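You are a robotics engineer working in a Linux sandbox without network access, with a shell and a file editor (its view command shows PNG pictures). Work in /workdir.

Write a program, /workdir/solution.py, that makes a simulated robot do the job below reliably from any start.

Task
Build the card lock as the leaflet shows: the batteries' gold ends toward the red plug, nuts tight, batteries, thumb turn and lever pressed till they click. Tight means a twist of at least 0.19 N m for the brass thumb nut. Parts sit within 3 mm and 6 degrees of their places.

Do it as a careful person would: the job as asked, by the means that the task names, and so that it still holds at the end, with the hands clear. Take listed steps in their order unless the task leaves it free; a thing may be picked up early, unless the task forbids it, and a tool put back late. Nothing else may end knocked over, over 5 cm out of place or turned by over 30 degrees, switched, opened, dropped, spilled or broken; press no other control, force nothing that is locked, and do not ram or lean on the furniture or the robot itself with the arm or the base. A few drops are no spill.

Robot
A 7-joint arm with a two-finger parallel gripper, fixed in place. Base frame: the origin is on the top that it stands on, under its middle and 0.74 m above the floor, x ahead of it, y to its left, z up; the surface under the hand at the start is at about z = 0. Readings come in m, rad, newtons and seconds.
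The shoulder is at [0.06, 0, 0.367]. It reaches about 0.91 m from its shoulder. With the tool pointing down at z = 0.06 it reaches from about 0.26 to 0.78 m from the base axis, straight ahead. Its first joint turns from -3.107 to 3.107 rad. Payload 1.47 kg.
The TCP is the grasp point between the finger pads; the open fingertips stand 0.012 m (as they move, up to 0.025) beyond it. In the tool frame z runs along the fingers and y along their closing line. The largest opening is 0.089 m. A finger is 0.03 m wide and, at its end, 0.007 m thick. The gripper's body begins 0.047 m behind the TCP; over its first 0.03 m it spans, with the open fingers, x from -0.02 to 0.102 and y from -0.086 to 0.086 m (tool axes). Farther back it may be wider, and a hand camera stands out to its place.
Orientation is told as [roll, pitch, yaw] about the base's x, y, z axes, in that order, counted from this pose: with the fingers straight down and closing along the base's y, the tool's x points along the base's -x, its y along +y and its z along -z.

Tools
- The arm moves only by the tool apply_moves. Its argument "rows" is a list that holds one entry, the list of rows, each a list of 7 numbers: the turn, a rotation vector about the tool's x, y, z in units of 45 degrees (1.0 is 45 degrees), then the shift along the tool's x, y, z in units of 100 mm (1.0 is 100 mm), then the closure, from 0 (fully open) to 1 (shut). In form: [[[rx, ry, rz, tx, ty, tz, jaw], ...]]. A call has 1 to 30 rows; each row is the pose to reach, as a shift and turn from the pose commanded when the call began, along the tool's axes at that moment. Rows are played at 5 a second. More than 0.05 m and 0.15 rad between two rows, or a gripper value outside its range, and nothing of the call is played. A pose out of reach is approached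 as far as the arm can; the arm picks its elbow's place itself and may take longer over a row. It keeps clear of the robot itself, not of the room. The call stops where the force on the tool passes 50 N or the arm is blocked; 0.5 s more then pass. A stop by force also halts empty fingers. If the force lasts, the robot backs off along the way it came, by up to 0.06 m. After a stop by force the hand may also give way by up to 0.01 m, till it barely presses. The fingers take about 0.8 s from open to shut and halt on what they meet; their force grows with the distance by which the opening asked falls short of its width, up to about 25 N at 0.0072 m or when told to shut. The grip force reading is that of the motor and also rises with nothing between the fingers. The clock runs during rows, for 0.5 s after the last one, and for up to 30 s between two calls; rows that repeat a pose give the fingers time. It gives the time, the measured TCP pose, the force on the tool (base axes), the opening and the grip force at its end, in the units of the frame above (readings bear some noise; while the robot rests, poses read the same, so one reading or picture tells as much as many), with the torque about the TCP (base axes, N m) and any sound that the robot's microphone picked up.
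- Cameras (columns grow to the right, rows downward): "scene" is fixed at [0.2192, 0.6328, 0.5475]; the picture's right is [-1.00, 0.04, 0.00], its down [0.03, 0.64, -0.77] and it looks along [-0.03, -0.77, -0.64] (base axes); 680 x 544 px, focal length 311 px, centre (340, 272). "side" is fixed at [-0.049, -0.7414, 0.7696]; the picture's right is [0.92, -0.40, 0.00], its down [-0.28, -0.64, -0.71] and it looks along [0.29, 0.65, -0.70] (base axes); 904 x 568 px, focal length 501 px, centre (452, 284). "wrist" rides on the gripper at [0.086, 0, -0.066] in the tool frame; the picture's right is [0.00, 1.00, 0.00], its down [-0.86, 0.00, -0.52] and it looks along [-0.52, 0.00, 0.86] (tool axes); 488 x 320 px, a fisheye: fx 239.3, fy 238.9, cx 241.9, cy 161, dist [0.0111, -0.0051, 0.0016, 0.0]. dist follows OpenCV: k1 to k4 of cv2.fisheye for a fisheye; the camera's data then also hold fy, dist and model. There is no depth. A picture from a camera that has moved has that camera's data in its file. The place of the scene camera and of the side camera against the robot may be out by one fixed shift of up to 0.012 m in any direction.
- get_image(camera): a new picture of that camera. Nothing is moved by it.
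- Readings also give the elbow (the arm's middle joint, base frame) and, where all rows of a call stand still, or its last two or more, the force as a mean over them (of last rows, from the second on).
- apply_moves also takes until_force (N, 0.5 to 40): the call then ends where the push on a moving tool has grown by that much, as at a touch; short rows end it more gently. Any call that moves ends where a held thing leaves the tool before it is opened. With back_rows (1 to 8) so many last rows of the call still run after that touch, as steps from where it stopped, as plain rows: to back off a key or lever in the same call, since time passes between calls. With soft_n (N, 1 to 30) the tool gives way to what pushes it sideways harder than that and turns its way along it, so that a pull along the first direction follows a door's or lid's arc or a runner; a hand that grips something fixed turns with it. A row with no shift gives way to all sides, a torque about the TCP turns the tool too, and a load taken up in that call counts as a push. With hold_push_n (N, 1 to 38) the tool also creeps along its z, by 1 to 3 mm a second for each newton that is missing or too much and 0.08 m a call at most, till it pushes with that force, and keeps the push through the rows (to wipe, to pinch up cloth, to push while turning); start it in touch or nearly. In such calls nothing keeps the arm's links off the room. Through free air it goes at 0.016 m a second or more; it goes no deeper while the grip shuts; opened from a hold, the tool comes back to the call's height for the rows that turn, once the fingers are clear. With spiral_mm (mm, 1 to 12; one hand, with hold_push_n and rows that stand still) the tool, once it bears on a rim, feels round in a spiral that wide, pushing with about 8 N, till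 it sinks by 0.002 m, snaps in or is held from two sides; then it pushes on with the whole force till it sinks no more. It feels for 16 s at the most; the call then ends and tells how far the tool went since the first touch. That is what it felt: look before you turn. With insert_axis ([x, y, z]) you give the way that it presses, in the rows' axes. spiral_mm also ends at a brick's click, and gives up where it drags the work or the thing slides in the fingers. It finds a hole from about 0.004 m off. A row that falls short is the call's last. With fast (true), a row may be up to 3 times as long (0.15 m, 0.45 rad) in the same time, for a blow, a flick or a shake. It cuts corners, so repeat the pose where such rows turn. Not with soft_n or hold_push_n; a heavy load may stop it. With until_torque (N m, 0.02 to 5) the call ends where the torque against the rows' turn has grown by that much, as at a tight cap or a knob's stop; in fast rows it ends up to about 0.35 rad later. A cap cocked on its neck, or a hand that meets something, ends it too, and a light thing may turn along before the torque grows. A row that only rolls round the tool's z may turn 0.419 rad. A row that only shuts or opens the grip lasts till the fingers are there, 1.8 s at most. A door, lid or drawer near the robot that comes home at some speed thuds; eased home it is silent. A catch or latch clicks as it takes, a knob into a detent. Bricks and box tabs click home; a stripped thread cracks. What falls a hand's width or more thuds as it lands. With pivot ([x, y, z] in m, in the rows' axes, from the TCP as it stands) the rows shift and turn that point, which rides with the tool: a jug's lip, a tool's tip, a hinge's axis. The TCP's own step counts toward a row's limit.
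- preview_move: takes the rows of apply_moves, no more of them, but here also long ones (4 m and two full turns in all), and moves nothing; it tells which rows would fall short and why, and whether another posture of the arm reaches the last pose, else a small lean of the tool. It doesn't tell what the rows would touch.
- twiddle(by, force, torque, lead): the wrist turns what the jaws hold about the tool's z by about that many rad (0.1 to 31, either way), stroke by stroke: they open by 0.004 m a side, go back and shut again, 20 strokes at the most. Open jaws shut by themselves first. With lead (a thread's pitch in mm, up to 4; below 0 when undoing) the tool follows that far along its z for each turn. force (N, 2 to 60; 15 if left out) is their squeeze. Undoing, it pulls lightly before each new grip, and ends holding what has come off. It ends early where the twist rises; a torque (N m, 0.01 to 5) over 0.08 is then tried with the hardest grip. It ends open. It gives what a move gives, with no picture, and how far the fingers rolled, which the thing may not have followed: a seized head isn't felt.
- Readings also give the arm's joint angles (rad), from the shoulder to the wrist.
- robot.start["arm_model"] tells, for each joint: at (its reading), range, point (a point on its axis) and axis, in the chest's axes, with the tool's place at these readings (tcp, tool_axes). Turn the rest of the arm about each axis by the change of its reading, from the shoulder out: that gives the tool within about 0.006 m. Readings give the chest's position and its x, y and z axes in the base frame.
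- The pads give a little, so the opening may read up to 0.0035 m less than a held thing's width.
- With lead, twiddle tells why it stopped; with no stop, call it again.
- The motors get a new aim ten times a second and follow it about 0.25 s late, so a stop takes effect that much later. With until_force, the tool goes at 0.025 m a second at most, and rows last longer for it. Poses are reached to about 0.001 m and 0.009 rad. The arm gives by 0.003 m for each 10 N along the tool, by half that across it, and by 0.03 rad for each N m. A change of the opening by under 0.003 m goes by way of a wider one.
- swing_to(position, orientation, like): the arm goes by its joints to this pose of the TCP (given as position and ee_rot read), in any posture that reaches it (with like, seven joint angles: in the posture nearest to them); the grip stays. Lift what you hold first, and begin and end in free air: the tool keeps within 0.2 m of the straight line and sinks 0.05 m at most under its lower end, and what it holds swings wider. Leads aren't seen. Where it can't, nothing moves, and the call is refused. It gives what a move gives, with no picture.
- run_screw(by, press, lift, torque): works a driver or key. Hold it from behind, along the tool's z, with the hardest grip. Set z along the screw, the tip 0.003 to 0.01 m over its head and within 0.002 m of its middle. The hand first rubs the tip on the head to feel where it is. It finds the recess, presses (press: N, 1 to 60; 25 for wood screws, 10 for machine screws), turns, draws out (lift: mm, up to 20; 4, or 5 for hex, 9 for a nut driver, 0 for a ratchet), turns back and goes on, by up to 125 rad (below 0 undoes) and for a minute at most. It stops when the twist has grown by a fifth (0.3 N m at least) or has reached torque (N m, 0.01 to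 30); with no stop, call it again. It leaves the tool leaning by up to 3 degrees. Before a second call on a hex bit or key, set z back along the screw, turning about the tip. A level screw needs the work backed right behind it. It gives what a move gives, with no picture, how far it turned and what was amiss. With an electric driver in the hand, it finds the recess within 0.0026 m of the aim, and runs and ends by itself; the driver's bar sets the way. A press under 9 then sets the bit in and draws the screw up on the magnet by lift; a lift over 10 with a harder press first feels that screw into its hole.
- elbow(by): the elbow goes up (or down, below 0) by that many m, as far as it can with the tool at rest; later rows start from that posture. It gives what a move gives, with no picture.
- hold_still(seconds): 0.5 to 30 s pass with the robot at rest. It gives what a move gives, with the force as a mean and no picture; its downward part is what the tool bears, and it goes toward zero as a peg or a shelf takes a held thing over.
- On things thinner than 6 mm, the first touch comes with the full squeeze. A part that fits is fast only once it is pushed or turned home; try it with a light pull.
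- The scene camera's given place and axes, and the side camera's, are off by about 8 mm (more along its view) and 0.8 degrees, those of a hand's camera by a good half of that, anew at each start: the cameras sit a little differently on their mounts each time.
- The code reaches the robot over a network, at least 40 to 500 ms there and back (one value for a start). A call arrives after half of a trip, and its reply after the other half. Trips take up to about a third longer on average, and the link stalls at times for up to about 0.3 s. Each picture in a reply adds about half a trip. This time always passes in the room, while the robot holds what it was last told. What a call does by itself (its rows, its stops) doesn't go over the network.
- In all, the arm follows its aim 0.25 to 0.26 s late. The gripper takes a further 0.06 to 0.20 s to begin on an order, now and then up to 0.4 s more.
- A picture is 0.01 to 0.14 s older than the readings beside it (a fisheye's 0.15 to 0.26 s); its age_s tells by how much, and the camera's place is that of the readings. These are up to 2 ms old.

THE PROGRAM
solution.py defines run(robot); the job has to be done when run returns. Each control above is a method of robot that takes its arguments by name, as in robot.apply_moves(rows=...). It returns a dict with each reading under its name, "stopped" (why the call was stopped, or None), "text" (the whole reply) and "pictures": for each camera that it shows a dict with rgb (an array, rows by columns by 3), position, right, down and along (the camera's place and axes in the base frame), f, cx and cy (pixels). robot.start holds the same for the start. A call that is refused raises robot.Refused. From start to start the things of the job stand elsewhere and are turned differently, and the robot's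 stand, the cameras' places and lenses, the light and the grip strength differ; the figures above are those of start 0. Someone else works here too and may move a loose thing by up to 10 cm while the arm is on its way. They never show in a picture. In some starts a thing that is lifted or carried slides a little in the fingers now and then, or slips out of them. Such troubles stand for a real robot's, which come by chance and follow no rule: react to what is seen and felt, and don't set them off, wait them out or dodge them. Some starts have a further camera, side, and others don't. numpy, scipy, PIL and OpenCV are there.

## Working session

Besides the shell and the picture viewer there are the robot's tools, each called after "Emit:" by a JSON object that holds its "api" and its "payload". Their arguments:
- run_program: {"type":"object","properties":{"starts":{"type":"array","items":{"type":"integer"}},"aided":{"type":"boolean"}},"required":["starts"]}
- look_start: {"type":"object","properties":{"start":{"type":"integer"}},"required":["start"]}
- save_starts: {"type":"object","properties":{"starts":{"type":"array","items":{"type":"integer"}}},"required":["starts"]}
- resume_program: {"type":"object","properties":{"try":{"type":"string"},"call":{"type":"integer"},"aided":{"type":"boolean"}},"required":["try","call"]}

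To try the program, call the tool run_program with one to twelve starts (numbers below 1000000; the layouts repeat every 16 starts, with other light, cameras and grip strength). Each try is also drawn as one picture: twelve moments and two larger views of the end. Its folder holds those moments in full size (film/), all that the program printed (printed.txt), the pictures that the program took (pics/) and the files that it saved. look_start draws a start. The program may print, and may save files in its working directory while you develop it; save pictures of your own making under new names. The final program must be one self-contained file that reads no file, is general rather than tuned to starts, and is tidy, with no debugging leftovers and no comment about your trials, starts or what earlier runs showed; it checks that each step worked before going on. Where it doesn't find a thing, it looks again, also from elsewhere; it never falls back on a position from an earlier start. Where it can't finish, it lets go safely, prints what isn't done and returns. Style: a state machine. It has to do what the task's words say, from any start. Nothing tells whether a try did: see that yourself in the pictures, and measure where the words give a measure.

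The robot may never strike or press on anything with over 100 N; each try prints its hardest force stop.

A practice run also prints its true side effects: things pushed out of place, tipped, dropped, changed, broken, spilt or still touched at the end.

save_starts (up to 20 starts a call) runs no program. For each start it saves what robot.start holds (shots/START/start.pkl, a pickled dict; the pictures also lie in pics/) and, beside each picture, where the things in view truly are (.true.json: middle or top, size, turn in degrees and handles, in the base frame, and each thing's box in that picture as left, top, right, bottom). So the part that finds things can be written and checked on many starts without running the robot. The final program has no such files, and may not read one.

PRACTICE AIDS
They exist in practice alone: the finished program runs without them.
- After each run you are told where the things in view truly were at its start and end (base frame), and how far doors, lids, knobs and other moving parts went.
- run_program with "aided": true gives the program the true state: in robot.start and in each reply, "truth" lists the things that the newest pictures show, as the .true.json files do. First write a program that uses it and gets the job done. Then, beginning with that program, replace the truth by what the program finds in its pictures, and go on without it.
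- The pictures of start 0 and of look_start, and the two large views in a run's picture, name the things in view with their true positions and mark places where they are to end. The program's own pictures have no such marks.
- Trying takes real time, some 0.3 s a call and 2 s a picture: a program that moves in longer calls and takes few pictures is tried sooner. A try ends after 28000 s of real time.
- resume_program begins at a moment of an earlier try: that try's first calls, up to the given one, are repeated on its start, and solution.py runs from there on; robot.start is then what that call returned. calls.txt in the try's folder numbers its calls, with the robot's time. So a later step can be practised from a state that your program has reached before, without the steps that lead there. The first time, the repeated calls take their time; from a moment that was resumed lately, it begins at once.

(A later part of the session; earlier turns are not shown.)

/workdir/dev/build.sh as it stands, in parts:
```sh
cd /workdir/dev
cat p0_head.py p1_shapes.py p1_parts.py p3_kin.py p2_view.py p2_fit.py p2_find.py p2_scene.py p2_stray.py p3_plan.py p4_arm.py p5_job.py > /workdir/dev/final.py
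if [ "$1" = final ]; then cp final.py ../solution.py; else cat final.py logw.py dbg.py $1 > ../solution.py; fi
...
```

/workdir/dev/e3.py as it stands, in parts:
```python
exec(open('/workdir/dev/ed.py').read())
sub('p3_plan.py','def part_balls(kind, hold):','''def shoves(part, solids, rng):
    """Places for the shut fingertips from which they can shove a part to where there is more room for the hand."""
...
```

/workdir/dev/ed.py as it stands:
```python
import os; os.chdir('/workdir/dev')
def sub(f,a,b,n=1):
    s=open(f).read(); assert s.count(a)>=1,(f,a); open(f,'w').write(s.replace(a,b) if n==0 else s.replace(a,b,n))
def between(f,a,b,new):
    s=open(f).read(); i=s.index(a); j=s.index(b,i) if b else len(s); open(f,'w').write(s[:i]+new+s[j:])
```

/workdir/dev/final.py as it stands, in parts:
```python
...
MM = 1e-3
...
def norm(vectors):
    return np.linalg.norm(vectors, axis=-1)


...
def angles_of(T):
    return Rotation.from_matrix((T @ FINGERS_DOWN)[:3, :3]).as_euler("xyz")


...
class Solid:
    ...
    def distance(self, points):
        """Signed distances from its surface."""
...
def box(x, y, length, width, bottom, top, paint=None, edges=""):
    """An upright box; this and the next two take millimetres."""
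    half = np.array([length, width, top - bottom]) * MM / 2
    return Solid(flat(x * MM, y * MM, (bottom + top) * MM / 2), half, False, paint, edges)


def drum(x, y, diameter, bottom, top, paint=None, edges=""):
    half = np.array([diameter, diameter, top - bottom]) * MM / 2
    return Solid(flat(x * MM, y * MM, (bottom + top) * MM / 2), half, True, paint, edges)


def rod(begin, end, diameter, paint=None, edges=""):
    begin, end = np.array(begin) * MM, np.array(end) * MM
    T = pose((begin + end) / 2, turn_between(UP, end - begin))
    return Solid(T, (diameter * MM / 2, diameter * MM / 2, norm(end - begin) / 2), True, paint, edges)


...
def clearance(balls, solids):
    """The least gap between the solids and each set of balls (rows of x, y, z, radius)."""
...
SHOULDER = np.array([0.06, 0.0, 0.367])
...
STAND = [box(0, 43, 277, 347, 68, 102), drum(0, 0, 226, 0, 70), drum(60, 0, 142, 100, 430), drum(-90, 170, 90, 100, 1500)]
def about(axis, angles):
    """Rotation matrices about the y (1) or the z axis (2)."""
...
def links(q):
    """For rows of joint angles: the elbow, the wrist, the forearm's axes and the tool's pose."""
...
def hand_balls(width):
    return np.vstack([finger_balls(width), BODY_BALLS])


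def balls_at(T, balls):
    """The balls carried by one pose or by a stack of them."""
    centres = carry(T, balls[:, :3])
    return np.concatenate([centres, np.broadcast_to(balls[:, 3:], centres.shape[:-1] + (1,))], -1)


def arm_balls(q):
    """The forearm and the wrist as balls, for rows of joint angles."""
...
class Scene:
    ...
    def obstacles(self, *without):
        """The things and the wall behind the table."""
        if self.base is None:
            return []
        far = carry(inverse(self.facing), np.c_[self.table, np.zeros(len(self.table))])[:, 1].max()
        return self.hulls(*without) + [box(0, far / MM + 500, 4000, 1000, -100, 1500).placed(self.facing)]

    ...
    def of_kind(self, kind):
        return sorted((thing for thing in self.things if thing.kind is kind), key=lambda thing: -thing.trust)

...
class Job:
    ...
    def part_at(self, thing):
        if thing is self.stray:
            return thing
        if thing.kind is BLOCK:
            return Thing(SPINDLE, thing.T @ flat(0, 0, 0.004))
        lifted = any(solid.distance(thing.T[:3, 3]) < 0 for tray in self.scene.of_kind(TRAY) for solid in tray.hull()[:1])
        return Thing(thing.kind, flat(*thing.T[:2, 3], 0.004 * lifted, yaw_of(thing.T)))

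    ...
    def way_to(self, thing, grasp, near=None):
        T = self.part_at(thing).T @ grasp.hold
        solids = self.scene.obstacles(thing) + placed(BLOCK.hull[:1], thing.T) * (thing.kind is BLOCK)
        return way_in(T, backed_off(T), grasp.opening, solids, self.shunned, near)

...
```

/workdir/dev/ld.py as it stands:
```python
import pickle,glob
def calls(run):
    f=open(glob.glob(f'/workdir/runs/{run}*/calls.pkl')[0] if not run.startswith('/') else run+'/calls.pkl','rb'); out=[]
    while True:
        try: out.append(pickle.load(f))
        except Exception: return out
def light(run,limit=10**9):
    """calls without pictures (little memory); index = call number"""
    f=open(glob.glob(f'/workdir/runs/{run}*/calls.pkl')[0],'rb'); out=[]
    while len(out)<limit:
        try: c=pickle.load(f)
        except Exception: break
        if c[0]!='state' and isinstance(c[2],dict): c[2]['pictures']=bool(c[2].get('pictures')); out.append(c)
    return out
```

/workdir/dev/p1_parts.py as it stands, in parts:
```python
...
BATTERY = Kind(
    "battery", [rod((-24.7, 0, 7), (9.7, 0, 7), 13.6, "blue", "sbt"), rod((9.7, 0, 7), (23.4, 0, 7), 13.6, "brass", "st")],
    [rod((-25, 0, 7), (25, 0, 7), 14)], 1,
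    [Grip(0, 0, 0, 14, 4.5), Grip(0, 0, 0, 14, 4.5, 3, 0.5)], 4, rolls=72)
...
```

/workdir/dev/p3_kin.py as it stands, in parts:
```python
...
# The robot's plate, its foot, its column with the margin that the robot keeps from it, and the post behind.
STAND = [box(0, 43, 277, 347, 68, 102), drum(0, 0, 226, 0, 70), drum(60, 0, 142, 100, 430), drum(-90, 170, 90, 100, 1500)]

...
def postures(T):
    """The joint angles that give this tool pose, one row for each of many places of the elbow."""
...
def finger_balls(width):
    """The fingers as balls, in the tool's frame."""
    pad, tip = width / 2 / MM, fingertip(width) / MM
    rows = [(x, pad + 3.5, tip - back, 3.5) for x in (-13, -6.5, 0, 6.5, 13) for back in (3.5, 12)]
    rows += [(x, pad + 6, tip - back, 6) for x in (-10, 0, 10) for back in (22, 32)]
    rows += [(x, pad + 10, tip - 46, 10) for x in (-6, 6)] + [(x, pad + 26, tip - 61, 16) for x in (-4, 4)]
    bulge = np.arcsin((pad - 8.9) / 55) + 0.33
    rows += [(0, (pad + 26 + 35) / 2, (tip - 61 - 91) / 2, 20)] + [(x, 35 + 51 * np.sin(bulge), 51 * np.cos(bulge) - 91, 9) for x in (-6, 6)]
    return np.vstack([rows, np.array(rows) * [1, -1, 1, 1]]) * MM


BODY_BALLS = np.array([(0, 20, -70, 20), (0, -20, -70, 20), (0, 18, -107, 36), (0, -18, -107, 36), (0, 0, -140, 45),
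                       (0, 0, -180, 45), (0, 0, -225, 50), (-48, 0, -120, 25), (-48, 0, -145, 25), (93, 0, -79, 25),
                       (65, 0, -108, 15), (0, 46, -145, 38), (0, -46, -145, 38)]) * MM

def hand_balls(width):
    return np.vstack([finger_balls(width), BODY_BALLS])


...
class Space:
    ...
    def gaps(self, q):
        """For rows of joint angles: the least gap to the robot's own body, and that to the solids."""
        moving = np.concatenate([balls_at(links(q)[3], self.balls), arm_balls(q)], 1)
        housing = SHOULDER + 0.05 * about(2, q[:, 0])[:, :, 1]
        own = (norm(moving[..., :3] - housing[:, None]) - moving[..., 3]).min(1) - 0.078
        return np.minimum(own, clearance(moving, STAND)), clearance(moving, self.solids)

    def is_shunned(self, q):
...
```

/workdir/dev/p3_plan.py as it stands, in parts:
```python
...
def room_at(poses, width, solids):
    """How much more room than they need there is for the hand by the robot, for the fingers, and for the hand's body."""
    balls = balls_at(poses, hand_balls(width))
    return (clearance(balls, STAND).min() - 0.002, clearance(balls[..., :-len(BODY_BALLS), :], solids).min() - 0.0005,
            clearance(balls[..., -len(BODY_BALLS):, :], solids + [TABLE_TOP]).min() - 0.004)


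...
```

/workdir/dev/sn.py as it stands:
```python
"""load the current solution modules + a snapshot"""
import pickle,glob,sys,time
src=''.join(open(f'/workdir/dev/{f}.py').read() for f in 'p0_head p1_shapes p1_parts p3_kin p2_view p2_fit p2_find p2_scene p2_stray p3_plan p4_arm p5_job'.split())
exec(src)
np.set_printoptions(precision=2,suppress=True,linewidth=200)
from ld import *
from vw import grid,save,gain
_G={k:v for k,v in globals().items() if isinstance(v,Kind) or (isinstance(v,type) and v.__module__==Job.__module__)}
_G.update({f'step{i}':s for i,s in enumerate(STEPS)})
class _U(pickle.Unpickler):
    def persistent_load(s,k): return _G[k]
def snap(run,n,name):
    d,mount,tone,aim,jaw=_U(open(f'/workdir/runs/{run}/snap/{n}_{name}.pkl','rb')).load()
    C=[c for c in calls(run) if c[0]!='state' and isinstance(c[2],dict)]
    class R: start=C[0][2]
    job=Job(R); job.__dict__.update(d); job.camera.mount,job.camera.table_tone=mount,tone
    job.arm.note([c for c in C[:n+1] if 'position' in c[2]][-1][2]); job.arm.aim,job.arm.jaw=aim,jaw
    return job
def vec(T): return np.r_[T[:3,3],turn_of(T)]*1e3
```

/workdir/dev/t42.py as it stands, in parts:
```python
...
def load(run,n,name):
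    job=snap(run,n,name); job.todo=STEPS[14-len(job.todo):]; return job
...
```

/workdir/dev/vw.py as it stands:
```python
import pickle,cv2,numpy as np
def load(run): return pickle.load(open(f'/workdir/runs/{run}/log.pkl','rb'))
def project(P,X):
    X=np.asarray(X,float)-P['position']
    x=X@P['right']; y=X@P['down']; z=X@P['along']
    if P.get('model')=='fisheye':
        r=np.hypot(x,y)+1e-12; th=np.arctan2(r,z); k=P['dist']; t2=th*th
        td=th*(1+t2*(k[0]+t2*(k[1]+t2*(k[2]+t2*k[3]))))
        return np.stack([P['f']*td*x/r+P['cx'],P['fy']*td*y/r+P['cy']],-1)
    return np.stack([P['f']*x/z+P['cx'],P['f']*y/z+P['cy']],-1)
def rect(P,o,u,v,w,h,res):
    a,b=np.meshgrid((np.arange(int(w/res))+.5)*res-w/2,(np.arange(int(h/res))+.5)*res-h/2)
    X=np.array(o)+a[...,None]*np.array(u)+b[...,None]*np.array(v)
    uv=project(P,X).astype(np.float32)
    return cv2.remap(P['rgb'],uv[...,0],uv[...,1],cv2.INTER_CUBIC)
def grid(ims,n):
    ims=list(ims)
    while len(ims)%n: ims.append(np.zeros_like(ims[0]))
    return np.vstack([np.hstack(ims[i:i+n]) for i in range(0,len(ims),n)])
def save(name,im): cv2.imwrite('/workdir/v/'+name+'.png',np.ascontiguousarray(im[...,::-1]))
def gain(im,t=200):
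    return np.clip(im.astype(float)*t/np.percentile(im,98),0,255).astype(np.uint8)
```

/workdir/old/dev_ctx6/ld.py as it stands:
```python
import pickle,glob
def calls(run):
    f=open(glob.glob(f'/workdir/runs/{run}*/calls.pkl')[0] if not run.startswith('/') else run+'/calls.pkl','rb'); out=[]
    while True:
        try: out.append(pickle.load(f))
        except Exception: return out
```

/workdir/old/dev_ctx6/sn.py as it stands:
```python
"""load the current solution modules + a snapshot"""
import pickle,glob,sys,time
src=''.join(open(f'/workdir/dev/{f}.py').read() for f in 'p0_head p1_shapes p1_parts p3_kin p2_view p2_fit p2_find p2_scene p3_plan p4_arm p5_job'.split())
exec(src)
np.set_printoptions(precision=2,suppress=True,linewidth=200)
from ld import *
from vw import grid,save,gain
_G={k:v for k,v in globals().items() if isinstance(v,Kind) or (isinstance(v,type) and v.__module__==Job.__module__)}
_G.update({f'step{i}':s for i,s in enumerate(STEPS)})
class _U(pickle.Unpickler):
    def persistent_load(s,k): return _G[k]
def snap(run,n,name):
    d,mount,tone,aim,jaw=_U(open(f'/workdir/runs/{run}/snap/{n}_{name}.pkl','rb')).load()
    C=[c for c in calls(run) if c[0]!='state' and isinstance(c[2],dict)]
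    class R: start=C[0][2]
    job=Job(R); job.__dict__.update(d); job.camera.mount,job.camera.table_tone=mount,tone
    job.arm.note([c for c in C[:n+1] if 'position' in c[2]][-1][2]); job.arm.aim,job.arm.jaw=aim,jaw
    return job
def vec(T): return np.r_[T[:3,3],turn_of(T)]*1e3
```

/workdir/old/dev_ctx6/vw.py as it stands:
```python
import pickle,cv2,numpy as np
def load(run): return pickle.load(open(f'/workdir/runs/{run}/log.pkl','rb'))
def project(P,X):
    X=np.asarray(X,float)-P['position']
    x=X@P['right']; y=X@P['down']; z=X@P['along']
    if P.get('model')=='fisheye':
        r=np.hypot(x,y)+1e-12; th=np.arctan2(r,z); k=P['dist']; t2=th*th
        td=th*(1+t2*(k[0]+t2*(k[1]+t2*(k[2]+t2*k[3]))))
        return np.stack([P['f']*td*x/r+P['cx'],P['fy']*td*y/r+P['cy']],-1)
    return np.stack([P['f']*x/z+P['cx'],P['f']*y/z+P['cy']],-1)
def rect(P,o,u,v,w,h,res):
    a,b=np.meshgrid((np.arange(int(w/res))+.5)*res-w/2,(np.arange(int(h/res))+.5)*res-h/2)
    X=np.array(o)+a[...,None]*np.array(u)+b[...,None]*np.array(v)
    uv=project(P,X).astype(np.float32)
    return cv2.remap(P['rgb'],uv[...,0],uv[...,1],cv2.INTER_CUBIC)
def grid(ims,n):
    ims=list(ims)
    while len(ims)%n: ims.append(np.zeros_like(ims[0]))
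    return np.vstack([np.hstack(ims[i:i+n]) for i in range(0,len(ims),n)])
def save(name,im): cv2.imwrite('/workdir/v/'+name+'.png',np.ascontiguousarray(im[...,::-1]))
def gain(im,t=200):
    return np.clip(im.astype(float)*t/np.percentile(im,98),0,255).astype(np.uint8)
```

```bash
cd /workdir/dev; cat > t114.py <<'E'
exec(open('/workdir/dev/sn.py').read())
M=pickle.load(open('/workdir/dev/moves.pkl','rb')); print(len(M),M[0][0],M[-1][0])
OWN=np.array([(5,25,-61,29),(5,-25,-61,29),(-37,0,-92,26),(-8,14,-103,40),(-8,-14,-103,40)])*MM
def parts(q,w):
    q=np.array([q]); T=links(q)[3][0]; housing = SHOULDER + 0.05 * about(2, q[:, 0])[0, :, 1]
    h,o,a=balls_at(T,hand_balls(w)),balls_at(T,OWN),arm_balls(q)[0]
    g=lambda B,s:(s.distance(B[:,:3])-B[:,3]).min()*1e3; hs=lambda B:((norm(B[:,:3]-housing)-B[:,3]).min()-0.078)*1e3
    return np.array([g(h,STAND[0]),g(o,STAND[0]),g(h,STAND[2]),g(o,STAND[2]),g(a,STAND[2]),hs(h),hs(a)])
seen=[]
for run,n,call,st,q,w,msg,like,q0,dt in M:
    if call=='swing_to' and msg.startswith('REF') and all(norm(np.array(like)-s)>0.05 for s in seen):
        seen.append(np.array(like)); print('REF',run[:3],run[9:],n,np.round(like,2),parts(like,w).round(),'from',parts(q0,w).min().round(),msg[8:30])
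A=[(parts(like,w),like,run,n) for run,n,call,st,q,w,msg,like,q0,dt in M if call=='swing_to' and not msg and like is not None]
G=np.array([a[0] for a in A]); print(len(G)); print(np.percentile(G,[0,0.1,0.5,1,2],axis=0).round())
for a in sorted(A,key=lambda a:a[0].min())[:14]: print(a[0].round(),np.round(a[1],2))
print(np.sort([a[1][3] for a in A])[-20:])
E
timeout 500 python3 t114.py
```

```text
20008 026_start64 033_start99
REF 026 64 169 [-0.72 -0.26  0.66  3.09  0.55  0.31 -0.61] [121. 114.  82.  91.   8.  82.  -8.] from 63.0 it found no way there;
REF 026 64 362 [-1.23  0.58  1.31  3.01 -0.82  0.34 -1.41] [34. 47. 70. 96. 39. 67. -9.] from 94.0 it found no way there;
REF 026 64 362 [-1.04  0.52  1.28  2.95 -0.57  0.29 -1.52] [ 51.  63.  97. 124.  58.  91.   8.] from 94.0 it found no way there;
REF 026 66 270 [ 0.83  0.11  0.28  2.77  1.   -0.05  0.65] [104. 117. 170. 209. 101. 175.  92.] from 113.0 it found no way there;
REF 026 66 270 [ 0.53  0.03  0.42  2.75  1.18 -0.07  0.18] [177. 177. 177. 220. 101. 165.  91.] from 113.0 it found no way there;
REF 026 66 270 [ 0.71 -0.04  0.23  2.68  0.93  0.21 -0.36] [196. 188. 212. 250. 114. 206. 118.] from 113.0 it found no way there;
REF 026 66 470 [ 0.37  0.17 -0.52  2.7  -1.86 -0.16  0.72] [172. 178. 139. 165. 115. 152. 145.] from 111.0 it found no way there;
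REF 026 66 471 [ 0.44  0.02 -0.66  2.77 -1.72 -0.11  0.35] [189. 200. 135. 172.  96. 150. 133.] from 67.0 it found no way there;
REF 026 66 473 [ 0.18  0.18 -0.81  2.68 -2.78 -0.36  0.61] [ 62.  73.  58.  82. 119. 115. 160.] from 83.0 it found no way there;
REF 026 66 473 [ 0.02 -0.06 -0.35  2.64 -2.93 -0.38  1.13] [138. 149.  75. 114. 122. 101. 153.] from 83.0 it found no way there;
REF 026 67 486 [ 0.86  0.17 -0.56  2.64 -1.58  0.07  1.4 ] [188. 195. 184. 214. 127. 199. 158.] from 23.0 it found no way there;
REF 026 67 488 [ 0.66  0.37 -0.33  2.38 -0.89  0.13  0.79] [284. 295. 294. 323. 139. 301. 157.] from 140.0 it found no way there;
REF 026 67 488 [ 0.45  0.11 -0.1   2.63 -2.42 -0.05  2.25] [146. 146. 128. 165. 128. 124. 145.] from 140.0 it found no way there;
REF 026 67 488 [ 1.09  0.19 -0.74  2.37 -1.03  0.24  0.91] [335. 346. 294. 344. 149. 317. 160.] from 140.0 it found no way there;
REF 026 67 489 [ 0.98  0.41 -0.62  2.32 -0.98  0.04  0.93] [306. 322. 308. 354. 138. 325. 159.] from 140.0 it found no way there;
REF 026 67 489 [ 1.34  0.06 -0.93  2.36 -1.37  0.07  1.26] [339. 349. 268. 349. 158. 303. 161.] from 140.0 it found no way there;
REF 026 67 489 [ 1.2   0.08 -0.56  2.53 -1.02  0.13  2.01] [246. 248. 249. 297. 146. 265. 158.] from 140.0 it found no way there;
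REF 026 67 489 [ 1.18  0.08 -0.54  2.53 -1.01  0.13 -0.  ] [233. 248. 250. 298. 146. 264. 158.] from 140.0 it found no way there;
REF 026 67 489 [ 0.87  0.4  -0.53  2.33 -0.99  0.03  1.31] [294. 310. 302. 349. 138. 316. 158.] from 140.0 it found no way there;
REF 026 67 489 [ 1.07  0.22 -0.73  2.29 -0.99  0.25  1.31] [359. 374. 316. 372. 147. 341. 160.] from 140.0 it found no way there;
REF 026 67 489 [ 0.98  0.31 -0.65  2.4  -1.32 -0.1   1.41] [270. 281. 264. 319. 143. 280. 159.] from 140.0 it found no way there;
REF 026 67 489 [ 1.49  0.21 -1.15  2.53 -0.97  0.03  1.29] [282. 292. 251. 305. 146. 286. 162.] from 140.0 it found no way there;
REF 026 67 489 [ 0.96  0.38 -0.6   2.38 -1.02 -0.05 -0.21] [264. 297. 285. 332. 139. 301. 159.] from 140.0 it found no way there;
REF 026 67 489 [ 1.34  0.16 -0.97  2.44 -1.35 -0.11  0.98] [293. 302. 248. 319. 152. 278. 161.] from 140.0 it found no way there;
REF 026 67 490 [ 1.01  0.15 -0.63  2.26 -1.02  0.25 -0.23] [361. 394. 317. 378. 151. 340. 159.] from 138.0 it found no way there;
REF 026 67 490 [ 1.42  0.23 -1.05  2.33 -1.03  0.13 -0.28] [337. 371. 300. 363. 149. 335. 161.] from 138.0 it found no way there;
REF 026 67 490 [ 0.74  0.21 -0.48  2.31 -0.9   0.28 -0.23] [351. 379. 315. 362. 147. 329. 158.] from 138.0 it found no way there;
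REF 026 67 490 [ 0.67  0.21 -0.42  2.53 -0.93  0.05 -0.19] [260. 285. 252. 291. 147. 261. 157.] from 138.0 it found no way there;
REF 026 67 851 [-1.19 -0.87  1.3   3.01  1.2   0.91 -2.08] [106. 121.  71.  97.  32.  50.  -9.] from 80.0 it found no way there;
REF 026 67 852 [-1.28 -1.03  1.21  2.9   1.09  1.12 -2.08] [148. 166.  97. 123.  54.  55.  21.] from 65.0 it found no way there;
REF 026 67 854 [-1.26 -0.88  1.19  2.94  1.19  0.96 -2.36] [143. 158.  94. 127.  44.  61.  12.] from 31.0 it found no way there;
REF 026 67 855 [-1.19 -0.87  1.3   3.01  1.2   0.92 -2.6 ] [103. 116.  70.  98.  31.  54.  -9.] from 95.0 it found no way there;
REF 026 70 211 [ 0.93  0.13  0.22  2.74  0.83 -0.01 -1.11] [114. 121. 194. 222. 106. 191. 101.] from 117.0 it found no way there;
REF 026 70 304 [-0.91  0.18  0.8   2.67  2.77 -0.36 -1.34] [ 78.  89.  53.  80. 120.  55.  95.] from 110.0 it found no way there;
REF 026 70 304 [-0.83  0.4   0.74  2.22  2.7  -0.66 -1.34] [202. 213. 176. 204. 139. 157. 148.] from 110.0 it found no way there;
REF 026 70 304 [-0.64  0.46  0.53  2.22  2.7  -0.56 -1.34] [189. 198. 176. 204. 136. 179. 149.] from 110.0 it found no way there;
REF 026 70 304 [-0.83  0.06  0.72  2.38  2.33 -0.45 -1.25] [261. 271. 185. 231. 157. 161. 148.] from 110.0 it found no way there;
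REF 026 70 305 [-1.08  0.21  1.01  2.69  2.63 -0.38 -1.17] [ 78.  89.  53.  80. 116.  48.  83.] from 99.0 it found no way there;
REF 026 70 305 [-1.    0.48  0.96  2.24  2.52 -0.71 -1.17] [202. 213. 176. 204. 137. 150. 147.] from 99.0 it found no way there;
REF 026 70 305 [-1.35  0.28  1.29  2.11  2.81 -0.98 -1.45] [269. 285. 176. 204. 147. 131. 145.] from 99.0 it found no way there;
REF 026 70 306 [-1.11  0.06  1.01  2.38  2.31 -0.43 -1.22] [268. 278. 185. 235. 158. 150. 146.] from 94.0 it found no way there;
REF 026 73 290 [ 0.61  0.07 -0.75  2.63 -1.64 -0.11  0.44] [239. 256. 179. 227. 126. 198. 160.] from 96.0 it found no way there;
REF 026 73 291 [ 0.97  0.   -1.26  2.69 -2.05 -0.28  0.45] [197. 205. 127. 168. 113. 163. 162.] from 56.0 it found no way there;
REF 026 73 292 [ 0.68 -0.04 -0.99  2.74 -2.08 -0.21  0.38] [182. 190. 113. 155. 101. 142. 149.] from 38.0 it found no way there;
REF 026 73 538 [-1.81 -1.16  1.42  3.   -1.78 -1.19  2.01] [ 66.  91.  30.  38.  40. -10.  -9.] from 148.0 it found no way there;
REF 026 73 538 [-1.7  -0.92  1.12  2.84 -1.61 -1.03  1.93] [230. 228.  94. 152.  68.  46.  41.] from 148.0 it found no way there;
REF 026 73 538 [-1.69 -0.86  1.4   2.71 -1.37 -0.8   2.09] [255. 262. 156. 218. 109. 101.  71.] from 148.0 it found no way there;
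REF 026 73 538 [-1.78 -0.87  1.42  2.92 -1.29 -0.9   1.76] [185. 187. 100. 153.  59.  44.  14.] from 148.0 it found no way there;
REF 026 73 538 [-1.81 -1.17  1.42  3.   -1.78 -1.19  1.48] [ 72. 100.  23.  33.  40. -10.  -9.] from 148.0 it found no way there;
REF 026 73 538 [-1.7  -0.93  1.12  2.84 -1.61 -1.03  1.54] [226. 225.  94. 150.  68.  46.  41.] from 148.0 it found no way there;
REF 026 73 538 [-1.69 -0.86  1.4   2.71 -1.36 -0.81  1.71] [249. 257. 156. 219. 109. 101.  71.] from 148.0 it found no way there;
REF 026 73 538 [-1.72 -0.89  1.18  2.79 -1.43 -0.74  1.61] [245. 250. 127. 198.  81.  75.  52.] from 148.0 it found no way there;
REF 026 73 539 [-1.44 -0.24  1.18  2.84 -2.62 -0.45  2.39] [ 72. 100.  23.  33.  75. -10.  41.] from 103.0 it found no way there;
REF 026 73 540 [-1.44 -0.24  1.18  2.84 -2.62 -0.45  2.92] [ 66.  91.  30.  38.  75. -10.  41.] from 20.0 it found no way there;
REF 026 73 541 [-1.43 -0.23  1.17  2.83 -2.63 -0.45  2.67] [ 68.  96.  24.  34.  75. -10.  41.] from 8.0 it found no way there;
REF 026 73 542 [-1.8  -1.11  1.4   3.   -1.81 -1.14  1.24] [ 68.  96.  25.  35.  40. -10.  -7.] from 62.0 it found no way there;
REF 026 73 544 [-1.8  -1.17  1.42  3.   -1.78 -1.2   0.96] [ 66.  91.  32.  40.  40. -10.  -9.] from 19.0 it found no way there;
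REF 026 73 548 [-1.44 -0.24  1.18  2.84 -2.62 -0.45  1.87] [ 66.  91.  32.  40.  75. -10.  40.] from 66.0 it found no way there;
REF 026 73 550 [-1.43 -0.23  1.17  2.83 -2.63 -0.45  2.15] [ 68.  96.  25.  35.  75. -10.  41.] from 12.0 it found no way there;
REF 026 73 553 [-1.8  -1.11  1.4   3.   -1.81 -1.14  0.72] [ 65.  87.  27.  40.  40. -10.  -8.] from 65.0 it found no way there;
REF 026 73 555 [-1.36 -0.19  1.14  2.82 -2.72 -0.43 -1.66] [65. 81. 18. 42. 79. -9. 45.] from 69.0 it found no way there;
REF 026 73 556 [-1.35 -0.19  1.13  2.82 -2.72 -0.43 -1.13] [65. 85.  5. 49. 78. -9. 45.] from 6.0 it found no way there;
REF 026 73 559 [-1.41 -0.22  1.16  2.83 -2.65 -0.45  0.61] [ 66.  80.  14.  41.  76. -10.  42.] from 49.0 it found no way there;
REF 026 73 562 [-1.42 -0.23  1.17  2.83 -2.64 -0.45  1.38] [ 65.  84.  18.  39.  76. -10.  42.] from 44.0 it found no way there;
REF 026 73 563 [-1.43 -0.23  1.17  2.83 -2.63 -0.45  1.62] [ 65.  87.  27.  40.  75. -10.  41.] from 22.0 it found no way there;
REF 026 73 563 [-1.41 -0.22  1.16  2.83 -2.65 -0.45  1.13] [ 66.  82.  13.  40.  76. -10.  42.] from 22.0 it found no way there;
REF 026 73 564 [-1.35 -0.18  1.13  2.82 -2.74 -0.43 -1.9 ] [66. 80. 13. 41. 79. -9. 46.] from 40.0 it found no way there;
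REF 026 73 572 [-0.69  0.01  0.64  2.82 -2.05 -0.17 -0.36] [108. 136.  91. 130.  85.  51.  64.] from -0.0 it found no way there;
REF 026 73 572 [-0.66 -0.08  0.65  2.83 -2.11 -0.15 -0.78] [ 85. 150.  87. 135.  77.  43.  60.] from -0.0 it found no way there;
REF 026 73 574 [-0.21 -0.09  0.2   2.78 -0.86 -0.12  1.15] [272. 279. 182. 243.  88. 161.  94.] from 98.0 it found no way there;
REF 026 73 576 [-0.01  0.09  0.01  2.85 -0.    0.21  1.83] [161. 173. 147. 175.  82. 175.  85.] from 84.0 it found no way there;
REF 026 73 576 [ 0.01  0.09 -0.01  2.85  0.    0.21 -0.44] [182. 177. 161. 170.  82. 181.  86.] from 84.0 it found no way there;
REF 026 73 576 [ 0.26  0.16 -0.23  2.74  0.15  0.25 -0.54] [208. 205. 191. 200. 107. 223. 122.] from 84.0 it found no way there;
REF 026 73 576 [-0.25  0.09  0.22  2.85 -0.1   0.21 -0.37] [182. 177. 161. 170.  82. 169.  75.] from 84.0 it found no way there;
REF 026 73 576 [ 0.04 -0.18  0.01  2.85  0.02  0.34 -0.23] [232. 226. 171. 188.  68. 179.  85.] from 84.0 it found no way there;
REF 026 73 576 [ 0.    0.09 -0.    2.85  0.    0.21  1.13] [164. 177. 150. 173.  82. 181.  86.] from 84.0 it found no way there;
REF 026 73 576 [ 0.26  0.16 -0.23  2.74  0.15  0.25  1.03] [193. 207. 180. 203. 107. 221. 122.] from 84.0 it found no way there;
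REF 026 73 576 [ 0.06 -0.18 -0.01  2.85  0.01  0.34  0.96] [214. 228. 168. 192.  68. 179.  86.] from 84.0 it found no way there;
REF 026 73 577 [-0.19 -0.1   0.2   2.85  0.05  0.38  1.1 ] [175. 190. 150. 173.  70. 159.  74.] from 73.0 it found no way there;
REF 026 73 577 [-0.08 -0.1   0.22  2.84  0.17  0.13 -0.51] [242. 241. 184. 211.  72. 173.  76.] from 73.0 it found no way there;
REF 026 73 599 [ 1.66 -0.86 -1.33  2.97  1.95 -0.91 -1.69] [ 72. 102.  23.  33.  42.  87.  94.] from 104.0 it found no way there;
REF 026 73 599 [ 1.24 -0.59 -0.9   2.8   1.56 -0.59 -1.75] [259. 264. 115. 190.  75. 164. 130.] from 104.0 it found no way there;
REF 026 73 599 [ 1.01 -0.46 -0.72  2.75  1.78 -0.39 -1.94] [261. 265. 120. 191.  89. 165. 140.] from 104.0 it found no way there;
REF 026 73 599 [ 1.36 -0.69 -0.9   2.49  1.81 -0.67 -2.36] [361. 367. 169. 239. 137. 226. 161.] from 104.0 it found no way there;
REF 026 73 599 [ 1.53 -0.73 -1.24  2.93  1.61 -0.74 -1.41] [168. 164.  83. 119.  50. 126. 105.] from 104.0 it found no way there;
REF 026 73 599 [ 1.34 -0.47 -1.04  2.91  1.76 -0.48 -1.48] [168. 164.  83. 119.  52. 126. 107.] from 104.0 it found no way there;
REF 026 73 599 [ 1.06 -0.89 -0.52  2.92  1.8  -0.61 -2.43] [268. 271.  56. 135.  50. 109.  90.] from 104.0 it found no way there;
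REF 026 73 599 [ 1.75 -0.84 -1.61  2.91  0.91 -0.88 -1.27] [199. 211. 120. 192.  67. 163. 111.] from 104.0 it found no way there;
REF 026 73 599 [ 1.05 -0.55 -0.68  2.67  1.79 -0.7  -1.98] [304. 308. 122. 195. 108. 175. 157.] from 104.0 it found no way there;
REF 026 73 601 [ 1.59 -0.66 -1.27  2.94  2.09 -0.74 -1.83] [ 72. 102.  23.  33.  47.  87. 101.] from 67.0 it found no way there;
REF 026 73 601 [ 1.52 -0.63 -1.11  2.91  1.84 -0.59 -1.87] [164. 156.  76. 105.  51. 119. 108.] from 67.0 it found no way there;
REF 026 73 601 [ 1.36 -0.65 -0.76  2.78  1.6  -0.47 -2.05] [287. 292. 118. 198.  81. 169. 133.] from 67.0 it found no way there;
REF 026 73 601 [ 1.58 -0.76 -1.17  2.94  1.69 -0.69 -2.11] [158. 160.  74. 110.  43. 117. 100.] from 67.0 it found no way there;
REF 026 73 601 [ 1.63 -0.95 -0.8   2.86  1.88 -0.54 -2.81] [209. 225.  77. 143.  61. 128. 115.] from 67.0 it found no way there;
REF 026 73 602 [ 1.87 -0.87 -1.58  2.67  1.93 -0.96 -2.39] [147. 159. 115. 123. 126. 169. 162.] from 67.0 it found no way there;
REF 026 74 283 [ 0.74  0.23 -0.56  2.48 -1.95 -0.23 -1.96] [208. 230. 195. 250. 147. 208. 158.] from 143.0 it found no way there;
REF 026 74 283 [ 0.87  0.17 -0.5   2.48 -2.   -0.16 -1.59] [178. 214. 194. 261. 150. 204. 158.] from 143.0 it found no way there;
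REF 026 74 284 [ 0.63  0.14 -0.56  2.56 -1.94 -0.24 -2.25] [217. 226. 174. 227. 141. 185. 158.] from 131.0 it found no way there;
REF 026 74 285 [ 0.38  0.22 -0.43  2.46 -1.9  -0.34 -2.48] [243. 258. 200. 249. 146. 206. 157.] from 113.0 it found no way there;
REF 026 74 285 [ 0.65  0.14 -0.69  2.61 -1.93 -0.29 -2.48] [205. 211. 159. 203. 131. 176. 159.] from 113.0 it found no way there;
REF 026 74 286 [ 0.92  0.03 -0.94  2.63 -1.78 -0.2  -2.62] [230. 244. 166. 224. 126. 192. 161.] from 95.0 it found no way there;
REF 026 76 619 [-2.12 -0.04  0.53  2.86  1.52  0.05 -2.54] [115. 128. 119. 157.  73. 115.  59.] from 22.0 it found no way there;
REF 026 76 619 [-2.38 -0.25  0.65  2.84  1.58  0.24 -2.36] [172. 175. 133. 182.  70. 113.  58.] from 22.0 it found no way there;
REF 026 76 620 [-2.14  0.19  0.54  2.62  1.61 -0.08 -2.57] [170. 175. 181. 217. 130. 167. 117.] from 76.0 it found no way there;
REF 026 76 620 [-2.04  0.17  0.54  2.62  1.58 -0.05 -1.76] [180. 185. 187. 226. 131. 172. 119.] from 76.0 it found no way there;
REF 026 76 620 [-2.32  0.13  0.64  2.71  1.57 -0.13 -2.24] [152. 149. 161. 196. 113. 142.  92.] from 76.0 it found no way there;
REF 026 76 620 [-2.58  0.05  0.84  2.74  1.56 -0.09 -2.01] [149. 145. 154. 194. 103. 125.  75.] from 76.0 it found no way there;
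REF 026 76 620 [-1.78  0.06  0.41  2.64  1.19  0.13 -0.32] [226. 229. 210. 249. 125. 197. 119.] from 76.0 it found no way there;
REF 026 76 621 [-1.94  0.15  0.42  2.48  1.15  0.08 -2.25] [270. 288. 256. 306. 151. 241. 150.] from 134.0 it found no way there;
REF 026 76 621 [-2.06  0.25  0.46  2.53  1.39 -0.19 -2.12] [217. 222. 220. 264. 145. 206. 143.] from 134.0 it found no way there;
REF 026 76 621 [-2.38  0.16  0.67  2.47  1.41 -0.12 -2.04] [255. 262. 237. 297. 151. 212. 148.] from 134.0 it found no way there;
REF 026 76 622 [-2.61 -0.01  0.87  2.51  1.28 -0.02 -1.92] [291. 297. 234. 304. 150. 205. 134.] from 142.0 it found no way there;
REF 029 65 362 [ 0.57  0.25 -0.58  2.45 -1.93 -0.22 -1.71] [215. 273. 206. 267. 146. 219. 159.] from 141.0 it found no way there;
REF 029 65 363 [ 0.46  0.16 -0.54  2.52 -1.99 -0.23 -2.01] [211. 248. 180. 235. 148. 191. 158.] from 144.0 it found no way there;
REF 029 65 364 [ 0.52  0.01 -0.55  2.55 -1.71 -0.1  -2.27] [269. 308. 197. 273. 142. 210. 158.] from 133.0 it found no way there;
REF 032 80 665 [-0.1   0.37  0.95  2.43  0.31  1.09 -1.24] [ 66. 114. 202. 211. 141. 178. 147.] from 91.0 it found no way there;
REF 032 80 728 [ 0.94  0.25 -0.04  2.29 -0.13  0.51  2.39] [232. 240. 323. 353. 144. 324. 154.] from 29.0 it found no way there;
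REF 032 80 728 [ 1.22  0.27 -0.31  2.29  0.02  0.5   2.29] [232. 240. 323. 353. 144. 337. 157.] from 29.0 it found no way there;
REF 032 80 728 [ 0.89  0.08 -0.01  2.54 -0.24  0.38  2.29] [178. 188. 253. 288. 143. 253. 154.] from 29.0 it found no way there;
REF 032 80 728 [ 1.06 -0.25 -0.06  2.71 -0.02  0.68  0.02] [123. 166. 186. 196.  99. 187. 123.] from 29.0 it found no way there;
REF 032 80 728 [ 1.05  0.22 -0.05  2.34 -0.08  0.5   1.87] [206. 217. 299. 333. 146. 302. 154.] from 29.0 it found no way there;
REF 032 80 728 [ 1.27  0.22 -0.27  2.34  0.01  0.5   1.8 ] [206. 217. 299. 333. 146. 312. 156.] from 29.0 it found no way there;
REF 032 80 728 [ 0.95  0.06  0.    2.58 -0.21  0.38  1.94] [161. 174. 237. 274. 137. 239. 153.] from 29.0 it found no way there;
REF 032 80 728 [ 1.   -0.21  0.05  2.77  0.09  0.55  1.76] [109. 131. 171. 202.  87. 168. 104.] from 29.0 it found no way there;
REF 032 80 728 [ 1.33  0.06 -0.35  2.24 -0.08  0.75  2.43] [270. 279. 311. 348. 157. 331. 157.] from 29.0 it found no way there;
REF 032 83 56 [ 0.31 -0.02 -0.63  2.69 -1.69  0.14  1.55] [229. 235. 167. 216. 113. 183. 152.] from 30.0 it found no way there;
REF 033 100 246 [ 0.81  0.15  0.46  2.63  0.89  0.12 -0.55] [140. 134. 227. 252. 128. 209. 119.] from 120.0 it found no way there;
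REF 033 100 246 [ 0.45  0.02  0.6   2.72  0.8   0.08 -0.3 ] [168. 161. 207. 243. 108. 182.  91.] from 120.0 it found no way there;
REF 033 101 185 [-2.29  0.69  0.51  2.1   0.24  1.08 -2.53] [202. 210. 261. 269. 133. 267. 150.] from 33.0 it found no way there;
REF 033 101 185 [-2.3   0.49  0.49  2.25  0.33  1.13 -2.6 ] [174. 183. 226. 233. 135. 218. 150.] from 33.0 it found no way there;
REF 033 103 342 [-2.13  0.43  1.51  2.98 -0.65  0.71 -2.46] [26. 49.  3. 57. 46. 73. -4.] from 76.0 it found no way there;
REF 033 103 357 [-2.09  0.3   1.6   2.99 -0.43  0.67 -2.57] [23. 50.  6. 56. 42. 76. -6.] from 135.0 it found no way there;
REF 033 103 359 [-2.16  0.37  1.8   2.95 -0.38  0.64 -2.49] [ 79. 101.  50.  96.  48.  90.   6.] from 28.0 it found no way there;
REF 033 103 389 [-2.09  0.2   1.64  2.99 -0.23  0.63 -2.74] [27. 51.  7. 59. 42. 79. -6.] from 134.0 it found no way there;
REF 033 103 405 [-1.33  0.16  1.16  2.73 -0.21  1.24 -1.54] [ 42.  88.   9.  49. 107.  68.  69.] from 22.0 it found no way there;
REF 033 103 407 [-2.36  0.76  1.75  2.96 -0.76  1.08 -2.29] [26. 74.  5. 55. 48. 50.  3.] from 136.0 it found no way there;
REF 033 103 409 [-2.07  0.45  1.48  2.97 -0.65  0.74 -2.43] [23. 48.  5. 55. 50. 76. -0.] from 21.0 it found no way there;
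REF 033 103 420 [-0.84  0.01  1.06  2.87 -0.27  1.05 -1.4 ] [24. 67.  3. 31. 72. 56. 35.] from 43.0 it found no way there;
REF 033 103 422 [-1.79  0.39  1.67  2.95 -0.55  0.83 -2.48] [31. 67.  5. 58. 50. 68.  4.] from 61.0 it found no way there;
REF 033 103 425 [-2.06  0.31  1.56  2.98 -0.44  0.68 -2.57] [26. 51.  7. 57. 45. 78. -4.] from 4.0 it found no way there;
REF 033 109 684 [-0.36 -0.09  0.7   2.9   1.55  0.09 -2.01] [164. 167. 111. 140.  59.  93.  38.] from 11.0 it found no way there;
REF 033 114 289 [ 0.49  0.22  0.32  2.54  0.85  0.12 -1.12] [211. 211. 253. 282. 146. 241. 147.] from 135.0 it found no way there;
REF 033 114 289 [ 0.66  0.09  0.17  2.65  2.29 -0.07 -1.94] [140. 137. 131. 167. 124. 134. 129.] from 135.0 it found no way there;
REF 033 114 325 [ 1.5   0.48 -1.71  3.05  1.26  0.5   0.12] [ 31.  53.  65.  81.  27. 128.  74.] from 115.0 it found no way there;
REF 033 97 126 [-1.71  0.59  1.59  2.98  1.26 -0.56  1.69] [ 67. 145.  75. 141.  47.  41.  -3.] from 53.0 it found no way there;
REF 033 97 697 [-0.85  0.16 -0.27  2.61 -1.   -0.21  2.02] [219. 238. 221. 275. 132. 221. 156.] from 149.0 it found no way there;
REF 033 97 698 [-0.89  0.12 -0.24  2.58 -1.08 -0.14  2.36] [234. 256. 228. 286. 138. 227. 156.] from 154.0 it found no way there;
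REF 033 97 700 [-0.67  0.14 -0.48  2.65 -0.76 -0.13  2.22] [214. 235. 224. 275. 124. 236. 156.] from 153.0 it found no way there;
REF 033 97 700 [-0.58 -0.19 -0.48  2.66 -0.44  0.21  1.9 ] [269. 281. 225. 276. 114. 247. 154.] from 153.0 it found no way there;
REF 033 97 701 [-0.    0.06 -1.1   2.5  -1.19 -0.16  2.57] [287. 314. 239. 314. 151. 277. 162.] from 156.0 it found no way there;
REF 033 97 701 [-0.28  0.33 -0.65  2.2  -1.    0.02  2.7 ] [351. 385. 334. 407. 142. 353. 159.] from 156.0 it found no way there;
REF 033 97 701 [-0.1   0.09 -0.85  2.22 -1.34 -0.05  2.67] [388. 421. 298. 386. 156. 334. 160.] from 156.0 it found no way there;
REF 033 97 702 [-0.13  0.41 -0.83  2.2  -0.78 -0.09  2.53] [363. 399. 341. 420. 139. 368. 160.] from 145.0 it found no way there;
REF 033 97 702 [-0.24  0.12 -0.65  2.15 -0.67  0.22  2.29] [426. 455. 350. 420. 153. 383. 159.] from 145.0 it found no way there;
REF 033 97 703 [-0.31  0.46 -0.81  2.12 -1.01 -0.19  2.74] [365. 404. 347. 431. 137. 370. 160.] from 133.0 it found no way there;
REF 033 98 276 [ 0.47  0.29  0.35  2.44  0.88  0.17 -0.61] [218. 219. 281. 309. 143. 267. 151.] from 142.0 it found no way there;
REF 033 98 276 [ 0.22  0.17  0.57  2.56  0.82  0.05 -0.4 ] [224. 225. 249. 290. 141. 225. 131.] from 142.0 it found no way there;
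REF 033 98 277 [ 0.27  0.27  0.54  2.43  0.88  0.1  -0.61] [243. 246. 284. 325. 144. 261. 149.] from 140.0 it found no way there;
REF 033 98 277 [-0.19  0.16  1.01  2.46  1.4  -0.09 -0.92] [268. 274. 243. 311. 152. 204. 142.] from 140.0 it found no way there;
REF 033 98 278 [-0.65  0.24  1.5   2.33  1.27  0.02 -0.97] [334. 342. 280. 363. 151. 235. 145.] from 140.0 it found no way there;
REF 033 98 278 [ 0.21  0.35  0.58  2.37  1.   -0.06 -1.97] [258. 280. 291. 343. 141. 267. 149.] from 140.0 it found no way there;
REF 033 98 278 [-0.22  0.26  1.03  2.36  1.37 -0.18 -1.61] [305. 311. 265. 339. 147. 227. 146.] from 140.0 it found no way there;
REF 033 98 280 [ 0.08  0.45  0.75  2.3   1.17 -0.18 -2.18] [263. 289. 295. 355. 137. 266. 148.] from 136.0 it found no way there;
REF 033 98 355 [ 0.23  0.07 -0.71  2.62 -2.04 -0.26  0.3 ] [209. 222. 150. 193. 129. 169. 159.] from 104.0 it found no way there;
REF 033 98 355 [ 0.54  0.14 -1.07  2.61 -1.96 -0.36  0.2 ] [210. 221. 151. 194. 131. 185. 161.] from 104.0 it found no way there;
REF 033 98 357 [ 0.28  0.18 -0.96  2.51 -2.85 -0.55  0.65] [111. 122. 104. 127. 150. 150. 161.] from 128.0 it found no way there;
REF 033 98 357 [ 0.23  0.34 -0.97  2.19 -2.75 -0.8   0.58] [198. 209. 184. 206. 143. 218. 161.] from 128.0 it found no way there;
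REF 033 98 361 [ 0.27  0.11 -0.96  2.76 -2.85 -0.33  0.61] [ 42.  53.  35.  57. 101.  95. 144.] from 115.0 it found no way there;
REF 033 98 361 [ 0.04  0.09 -0.69  2.75 -2.96 -0.33  0.75] [ 42.  53.  35.  57. 103.  88. 138.] from 115.0 it found no way there;
REF 033 98 361 [ 0.03  0.14 -0.66  2.5  -2.97 -0.53  0.79] [111. 122. 104. 127. 152. 144. 159.] from 115.0 it found no way there;
REF 033 98 363 [ 0.06 -0.   -0.77  2.73 -2.67 -0.26  0.53] [ 91. 103.  64. 102. 103. 103. 145.] from 96.0 it found no way there;
REF 033 98 447 [ 0.46 -0.13 -0.73  2.84 -1.65  0.15 -2.06] [135. 205. 121. 182.  72. 142. 115.] from 43.0 it found no way there;
REF 033 99 195 [ 1.14  0.09 -0.63  2.73 -1.73 -0.01  2.29] [124. 120. 146. 179. 108. 162. 141.] from 42.0 it found no way there;
REF 033 99 195 [ 1.15  0.09 -0.64  2.73 -1.73 -0.01  1.63] [129. 125. 146. 176. 108. 162. 142.] from 42.0 it found no way there;
REF 033 99 197 [ 1.42  0.05 -0.34  2.79 -0.8   0.04  2.27] [ 79.  94. 173. 213.  93. 190. 115.] from 70.0 it found no way there;
REF 033 99 197 [ 1.75 -0.18 -0.78  2.88 -0.77  0.12  1.87] [ 93. 108. 153. 191.  62. 183. 107.] from 70.0 it found no way there;
5816
[[ 6. 26. -1.  3.  5. -1. -2.]
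 [15. 32.  9. 26.  6.  6. 12.]
 [26. 43. 27. 52.  7. 35. 25.]
 [31. 53. 38. 67.  9. 58. 30.]
 [41. 69. 52. 78. 24. 78. 43.]]
[78. 89. 77. 98.  7. 88. -2.] [-0.84 -0.25  0.53  3.09  0.44  0.29  0.82]
[ 6. 30. -1.  3. 79. 16. 44.] [-0.96  0.21  0.78  2.87  2.59 -0.33 -2.78]
[66. 80. 13. 41. 85. -1. 58.] [-1.04 -0.1   0.91  2.8  -2.94 -0.41 -1.62]
[ 7. 31. -0.  4. 85. 27. 59.] [-0.74  0.2   0.57  2.85  2.67 -0.33 -2.85]
[ 59. 100.   1.  43.  76.  42.  56.] [-0.97 -0.2   0.8   2.82  0.15  1.23 -1.52]
[118. 162.  51.  60.  91.   2.  70.] [-1.37 -0.57  1.    2.74 -2.49 -0.83  1.83]
[ 77. 112.  14.  54.  86.   2.  63.] [-1.17 -0.24  0.93  2.78 -2.71 -0.59 -1.24]
[ 79. 114.  18.  56.  86.   2.  60.] [-1.28 -0.26  1.01  2.78 -2.63 -0.61 -1.38]
[ 6. 30.  2.  6. 86. 22. 55.] [-0.93  0.21  0.69  2.84  2.67 -0.33 -2.92]
[78. 89. 77. 99.  5. 93.  3.] [-0.74 -0.24  0.39  3.1   0.33  0.28  0.89]
[ 60.  95.  79. 109.   9.  76.   3.] [-1.18 -0.43  0.61  3.06  0.51  0.5  -1.87]
[ 84. 122.  42.  49.  57.   4.  19.] [-1.72 -1.    1.28  2.91 -2.01 -1.1   1.2 ]
[ 94. 127.  32. 107.   5. 118.  60.] [ 0.61 -0.59 -0.95  3.08 -0.88  0.62 -2.36]
[ 78.  89.  75.  99.   5. 120.  42.] [-0.12 -0.25 -0.5   3.1  -0.42  0.29 -1.76]
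[3.09 3.09 3.09 3.09 3.09 3.09 3.09 3.1  3.1  3.1  3.1  3.1  3.1  3.1  3.1  3.1  3.1  3.1  3.1  3.1 ]
```

```bash
cd /workdir/dev; cat > /tmp/e1.py <<'E'
exec(open('/workdir/dev/ed.py').read())
f='p3_kin.py'
sub(f,'''STAND = [box(0, 43, 277, 347, 68, 102), drum(0, 0, 226, 0, 70), drum(60, 0, 142, 100, 430), drum(-90, 170, 90, 100, 1500)]''',
'''STAND = [box(0, 43, 277, 347, 68, 100), drum(0, 0, 226, 0, 70), drum(60, 0, 142, 100, 430),
         drum(-90, 170, 90, 100, 1500)]''')
sub(f,'''    rows += [(x, pad + 10, tip - 46, 10) for x in (-6, 6)] + [(x, pad + 26, tip - 61, 16) for x in (-4, 4)]
    bulge = np.arcsin((pad - 8.9) / 55) + 0.33
    rows += [(0, (pad + 26 + 35) / 2, (tip - 61 - 91) / 2, 20)] + [(x, 35 + 51 * np.sin(bulge), 51 * np.cos(bulge) - 91, 9) for x in (-6, 6)]
''','''    rows += [(x, pad + 10, tip - 46, 10) for x in (-6, 6)] + [(x, pad + 25, tip - 61, 13) for x in (-4, 4)]
    bulge = np.arcsin((pad - 8.9) / 55) + 0.33
    rows += [(x, 35 + 51 * np.sin(bulge), 51 * np.cos(bulge) - 91, 9.5) for x in (-3, 3)]
    rows += [(0, (pad + 26 + 35) / 2, (tip - 61 - 91) / 2, 20)]
''')
sub(f,'''(93, 0, -79, 25),''','''(92, 0, -81, 23),''')
sub(f,'''

def hand_balls(width):''','''# The robot keeps these from its own body as well.
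MARGIN_BALLS = np.array([(5, 25, -61, 29), (5, -25, -61, 29), (-44, 0, -94, 28), (-8, 14, -103, 40), (-8, -14, -103, 40)]) * MM


def hand_balls(width):''')
sub(f,'''        own = (norm(moving[..., :3] - housing[:, None]) - moving[..., 3]).min(1) - 0.078
        return np.minimum(own, clearance(moving, STAND)), clearance(moving, self.solids)
''','''        own = [(norm(moving[..., :3] - housing[:, None]) - moving[..., 3]).min(1) - 0.078,
               clearance(moving, STAND), clearance(balls_at(links(q)[3], MARGIN_BALLS), STAND)]
        return np.min(own, 0), clearance(moving, self.solids)
''')
f='p3_plan.py'
sub(f,'''    return (clearance(balls, STAND).min() - 0.002, clearance(balls[..., :-len(BODY_BALLS), :], solids).min() - 0.0005,
''','''    return (min(clearance(balls, STAND).min(), clearance(balls_at(poses, MARGIN_BALLS), STAND).min()) - 0.001,
            clearance(balls[..., :-len(BODY_BALLS), :], solids).min() - 0.0005,
''')
sub('p1_parts.py','[rod((-25, 0, 7), (25, 0, 7), 14)], 1,','[rod((-25, 0, 7), (23.5, 0, 7), 14), rod((23.5, 0, 7), (25, 0, 7), 5)], 1,')
E
python3 /tmp/e1.py; grep -n "hull\[0\]\|hull()\[0\]\|hull\[:1\]" p*.py | cut -c1-150
cat > t115.py <<'E'
exec(open('/workdir/dev/sn.py').read())
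D=pickle.load(open('probeD.pkl','rb')); g=[]
for T,w,q,s in D:
    P=postures(T); q=P[norm(P-q).argmin()]
    if s<0.095 and not(abs(q[1])>0.8 and q[3]>2.85 and abs(q[2])>1.7): g.append(room_at(T[None],w,[])[0]*1e3+1)
print(np.percentile(g,[1,5,25,50,75,90,95,99]))
job=snap('033_start114',448,'choose'); th=job.scene.of_kind(BATTERY)[0]; part=job.part_at(th)
for fn in (pinches,shoves):
  t=time.time(); G=fn(part,job.scene.obstacles(th),job.rng); print(len(G),time.time()-t)
  for g in G[:40:8]:
    T=part.T@g.hold; e,c=job.way_to(th,g); print(round(g.cost,2),g.width,g.landing[:2,3]*1e3,T[:3,3]*1e3,np.degrees(angles_of(T)).round(),np.array(room_at(T[None],g.opening,job.scene.obstacles(th)))*1e3,e,c)
E
timeout 500 python3 t115.py
```

```text
p1_parts.py:21:        self.rolls = [turned_about(hull[0].T[:3, 3], (2 * PI * k / rolls, 0, 0)) for k in range(rolls)]
p5_job.py:242:        solids = self.scene.obstacles(thing) + placed(BLOCK.hull[:1], thing.T) * (thing.kind is BLOCK)
p5_job.py:594:        evidence += self.evidence * any(thing.hull()[0].distance(point) < 0.05 for thing in [scene.base] + scene.of_kind(COVER))
[-13.88  -5.49  -2.06  -0.5    0.67   2.95   4.51   7.14]
0 22.82478404045105
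104 44.14478087425232
1.01 0 [ 3.42 -9.4 ] [146.25 -32.53  33.86] [ -16.  -21. -168.] [1.8  3.15 2.22] [-0.37 -0.12 -0.06  3.07  0.03  0.65 -0.61] 2.040781851722949
0.93 0 [ 3.42 -9.4 ] [146.28 -32.12  33.82] [ -16.  -20. -165.] [0.7  2.59 3.25] None inf
0.84 0 [ 3.42 -9.4 ] [146.8  -30.68  33.8 ] [ -16.  -20. -165.] [0.85 2.54 3.95] None inf
0.73 0 [ 3.42 -9.4 ] [147.49 -36.83  33.68] [ -15.  -18. -165.] [0.46 3.01 6.91] None inf
0.71 0 [ 3.42 -9.4 ] [147.68 -37.59  33.71] [ -15.  -18. -165.] [0.51 3.37 7.12] None inf
```

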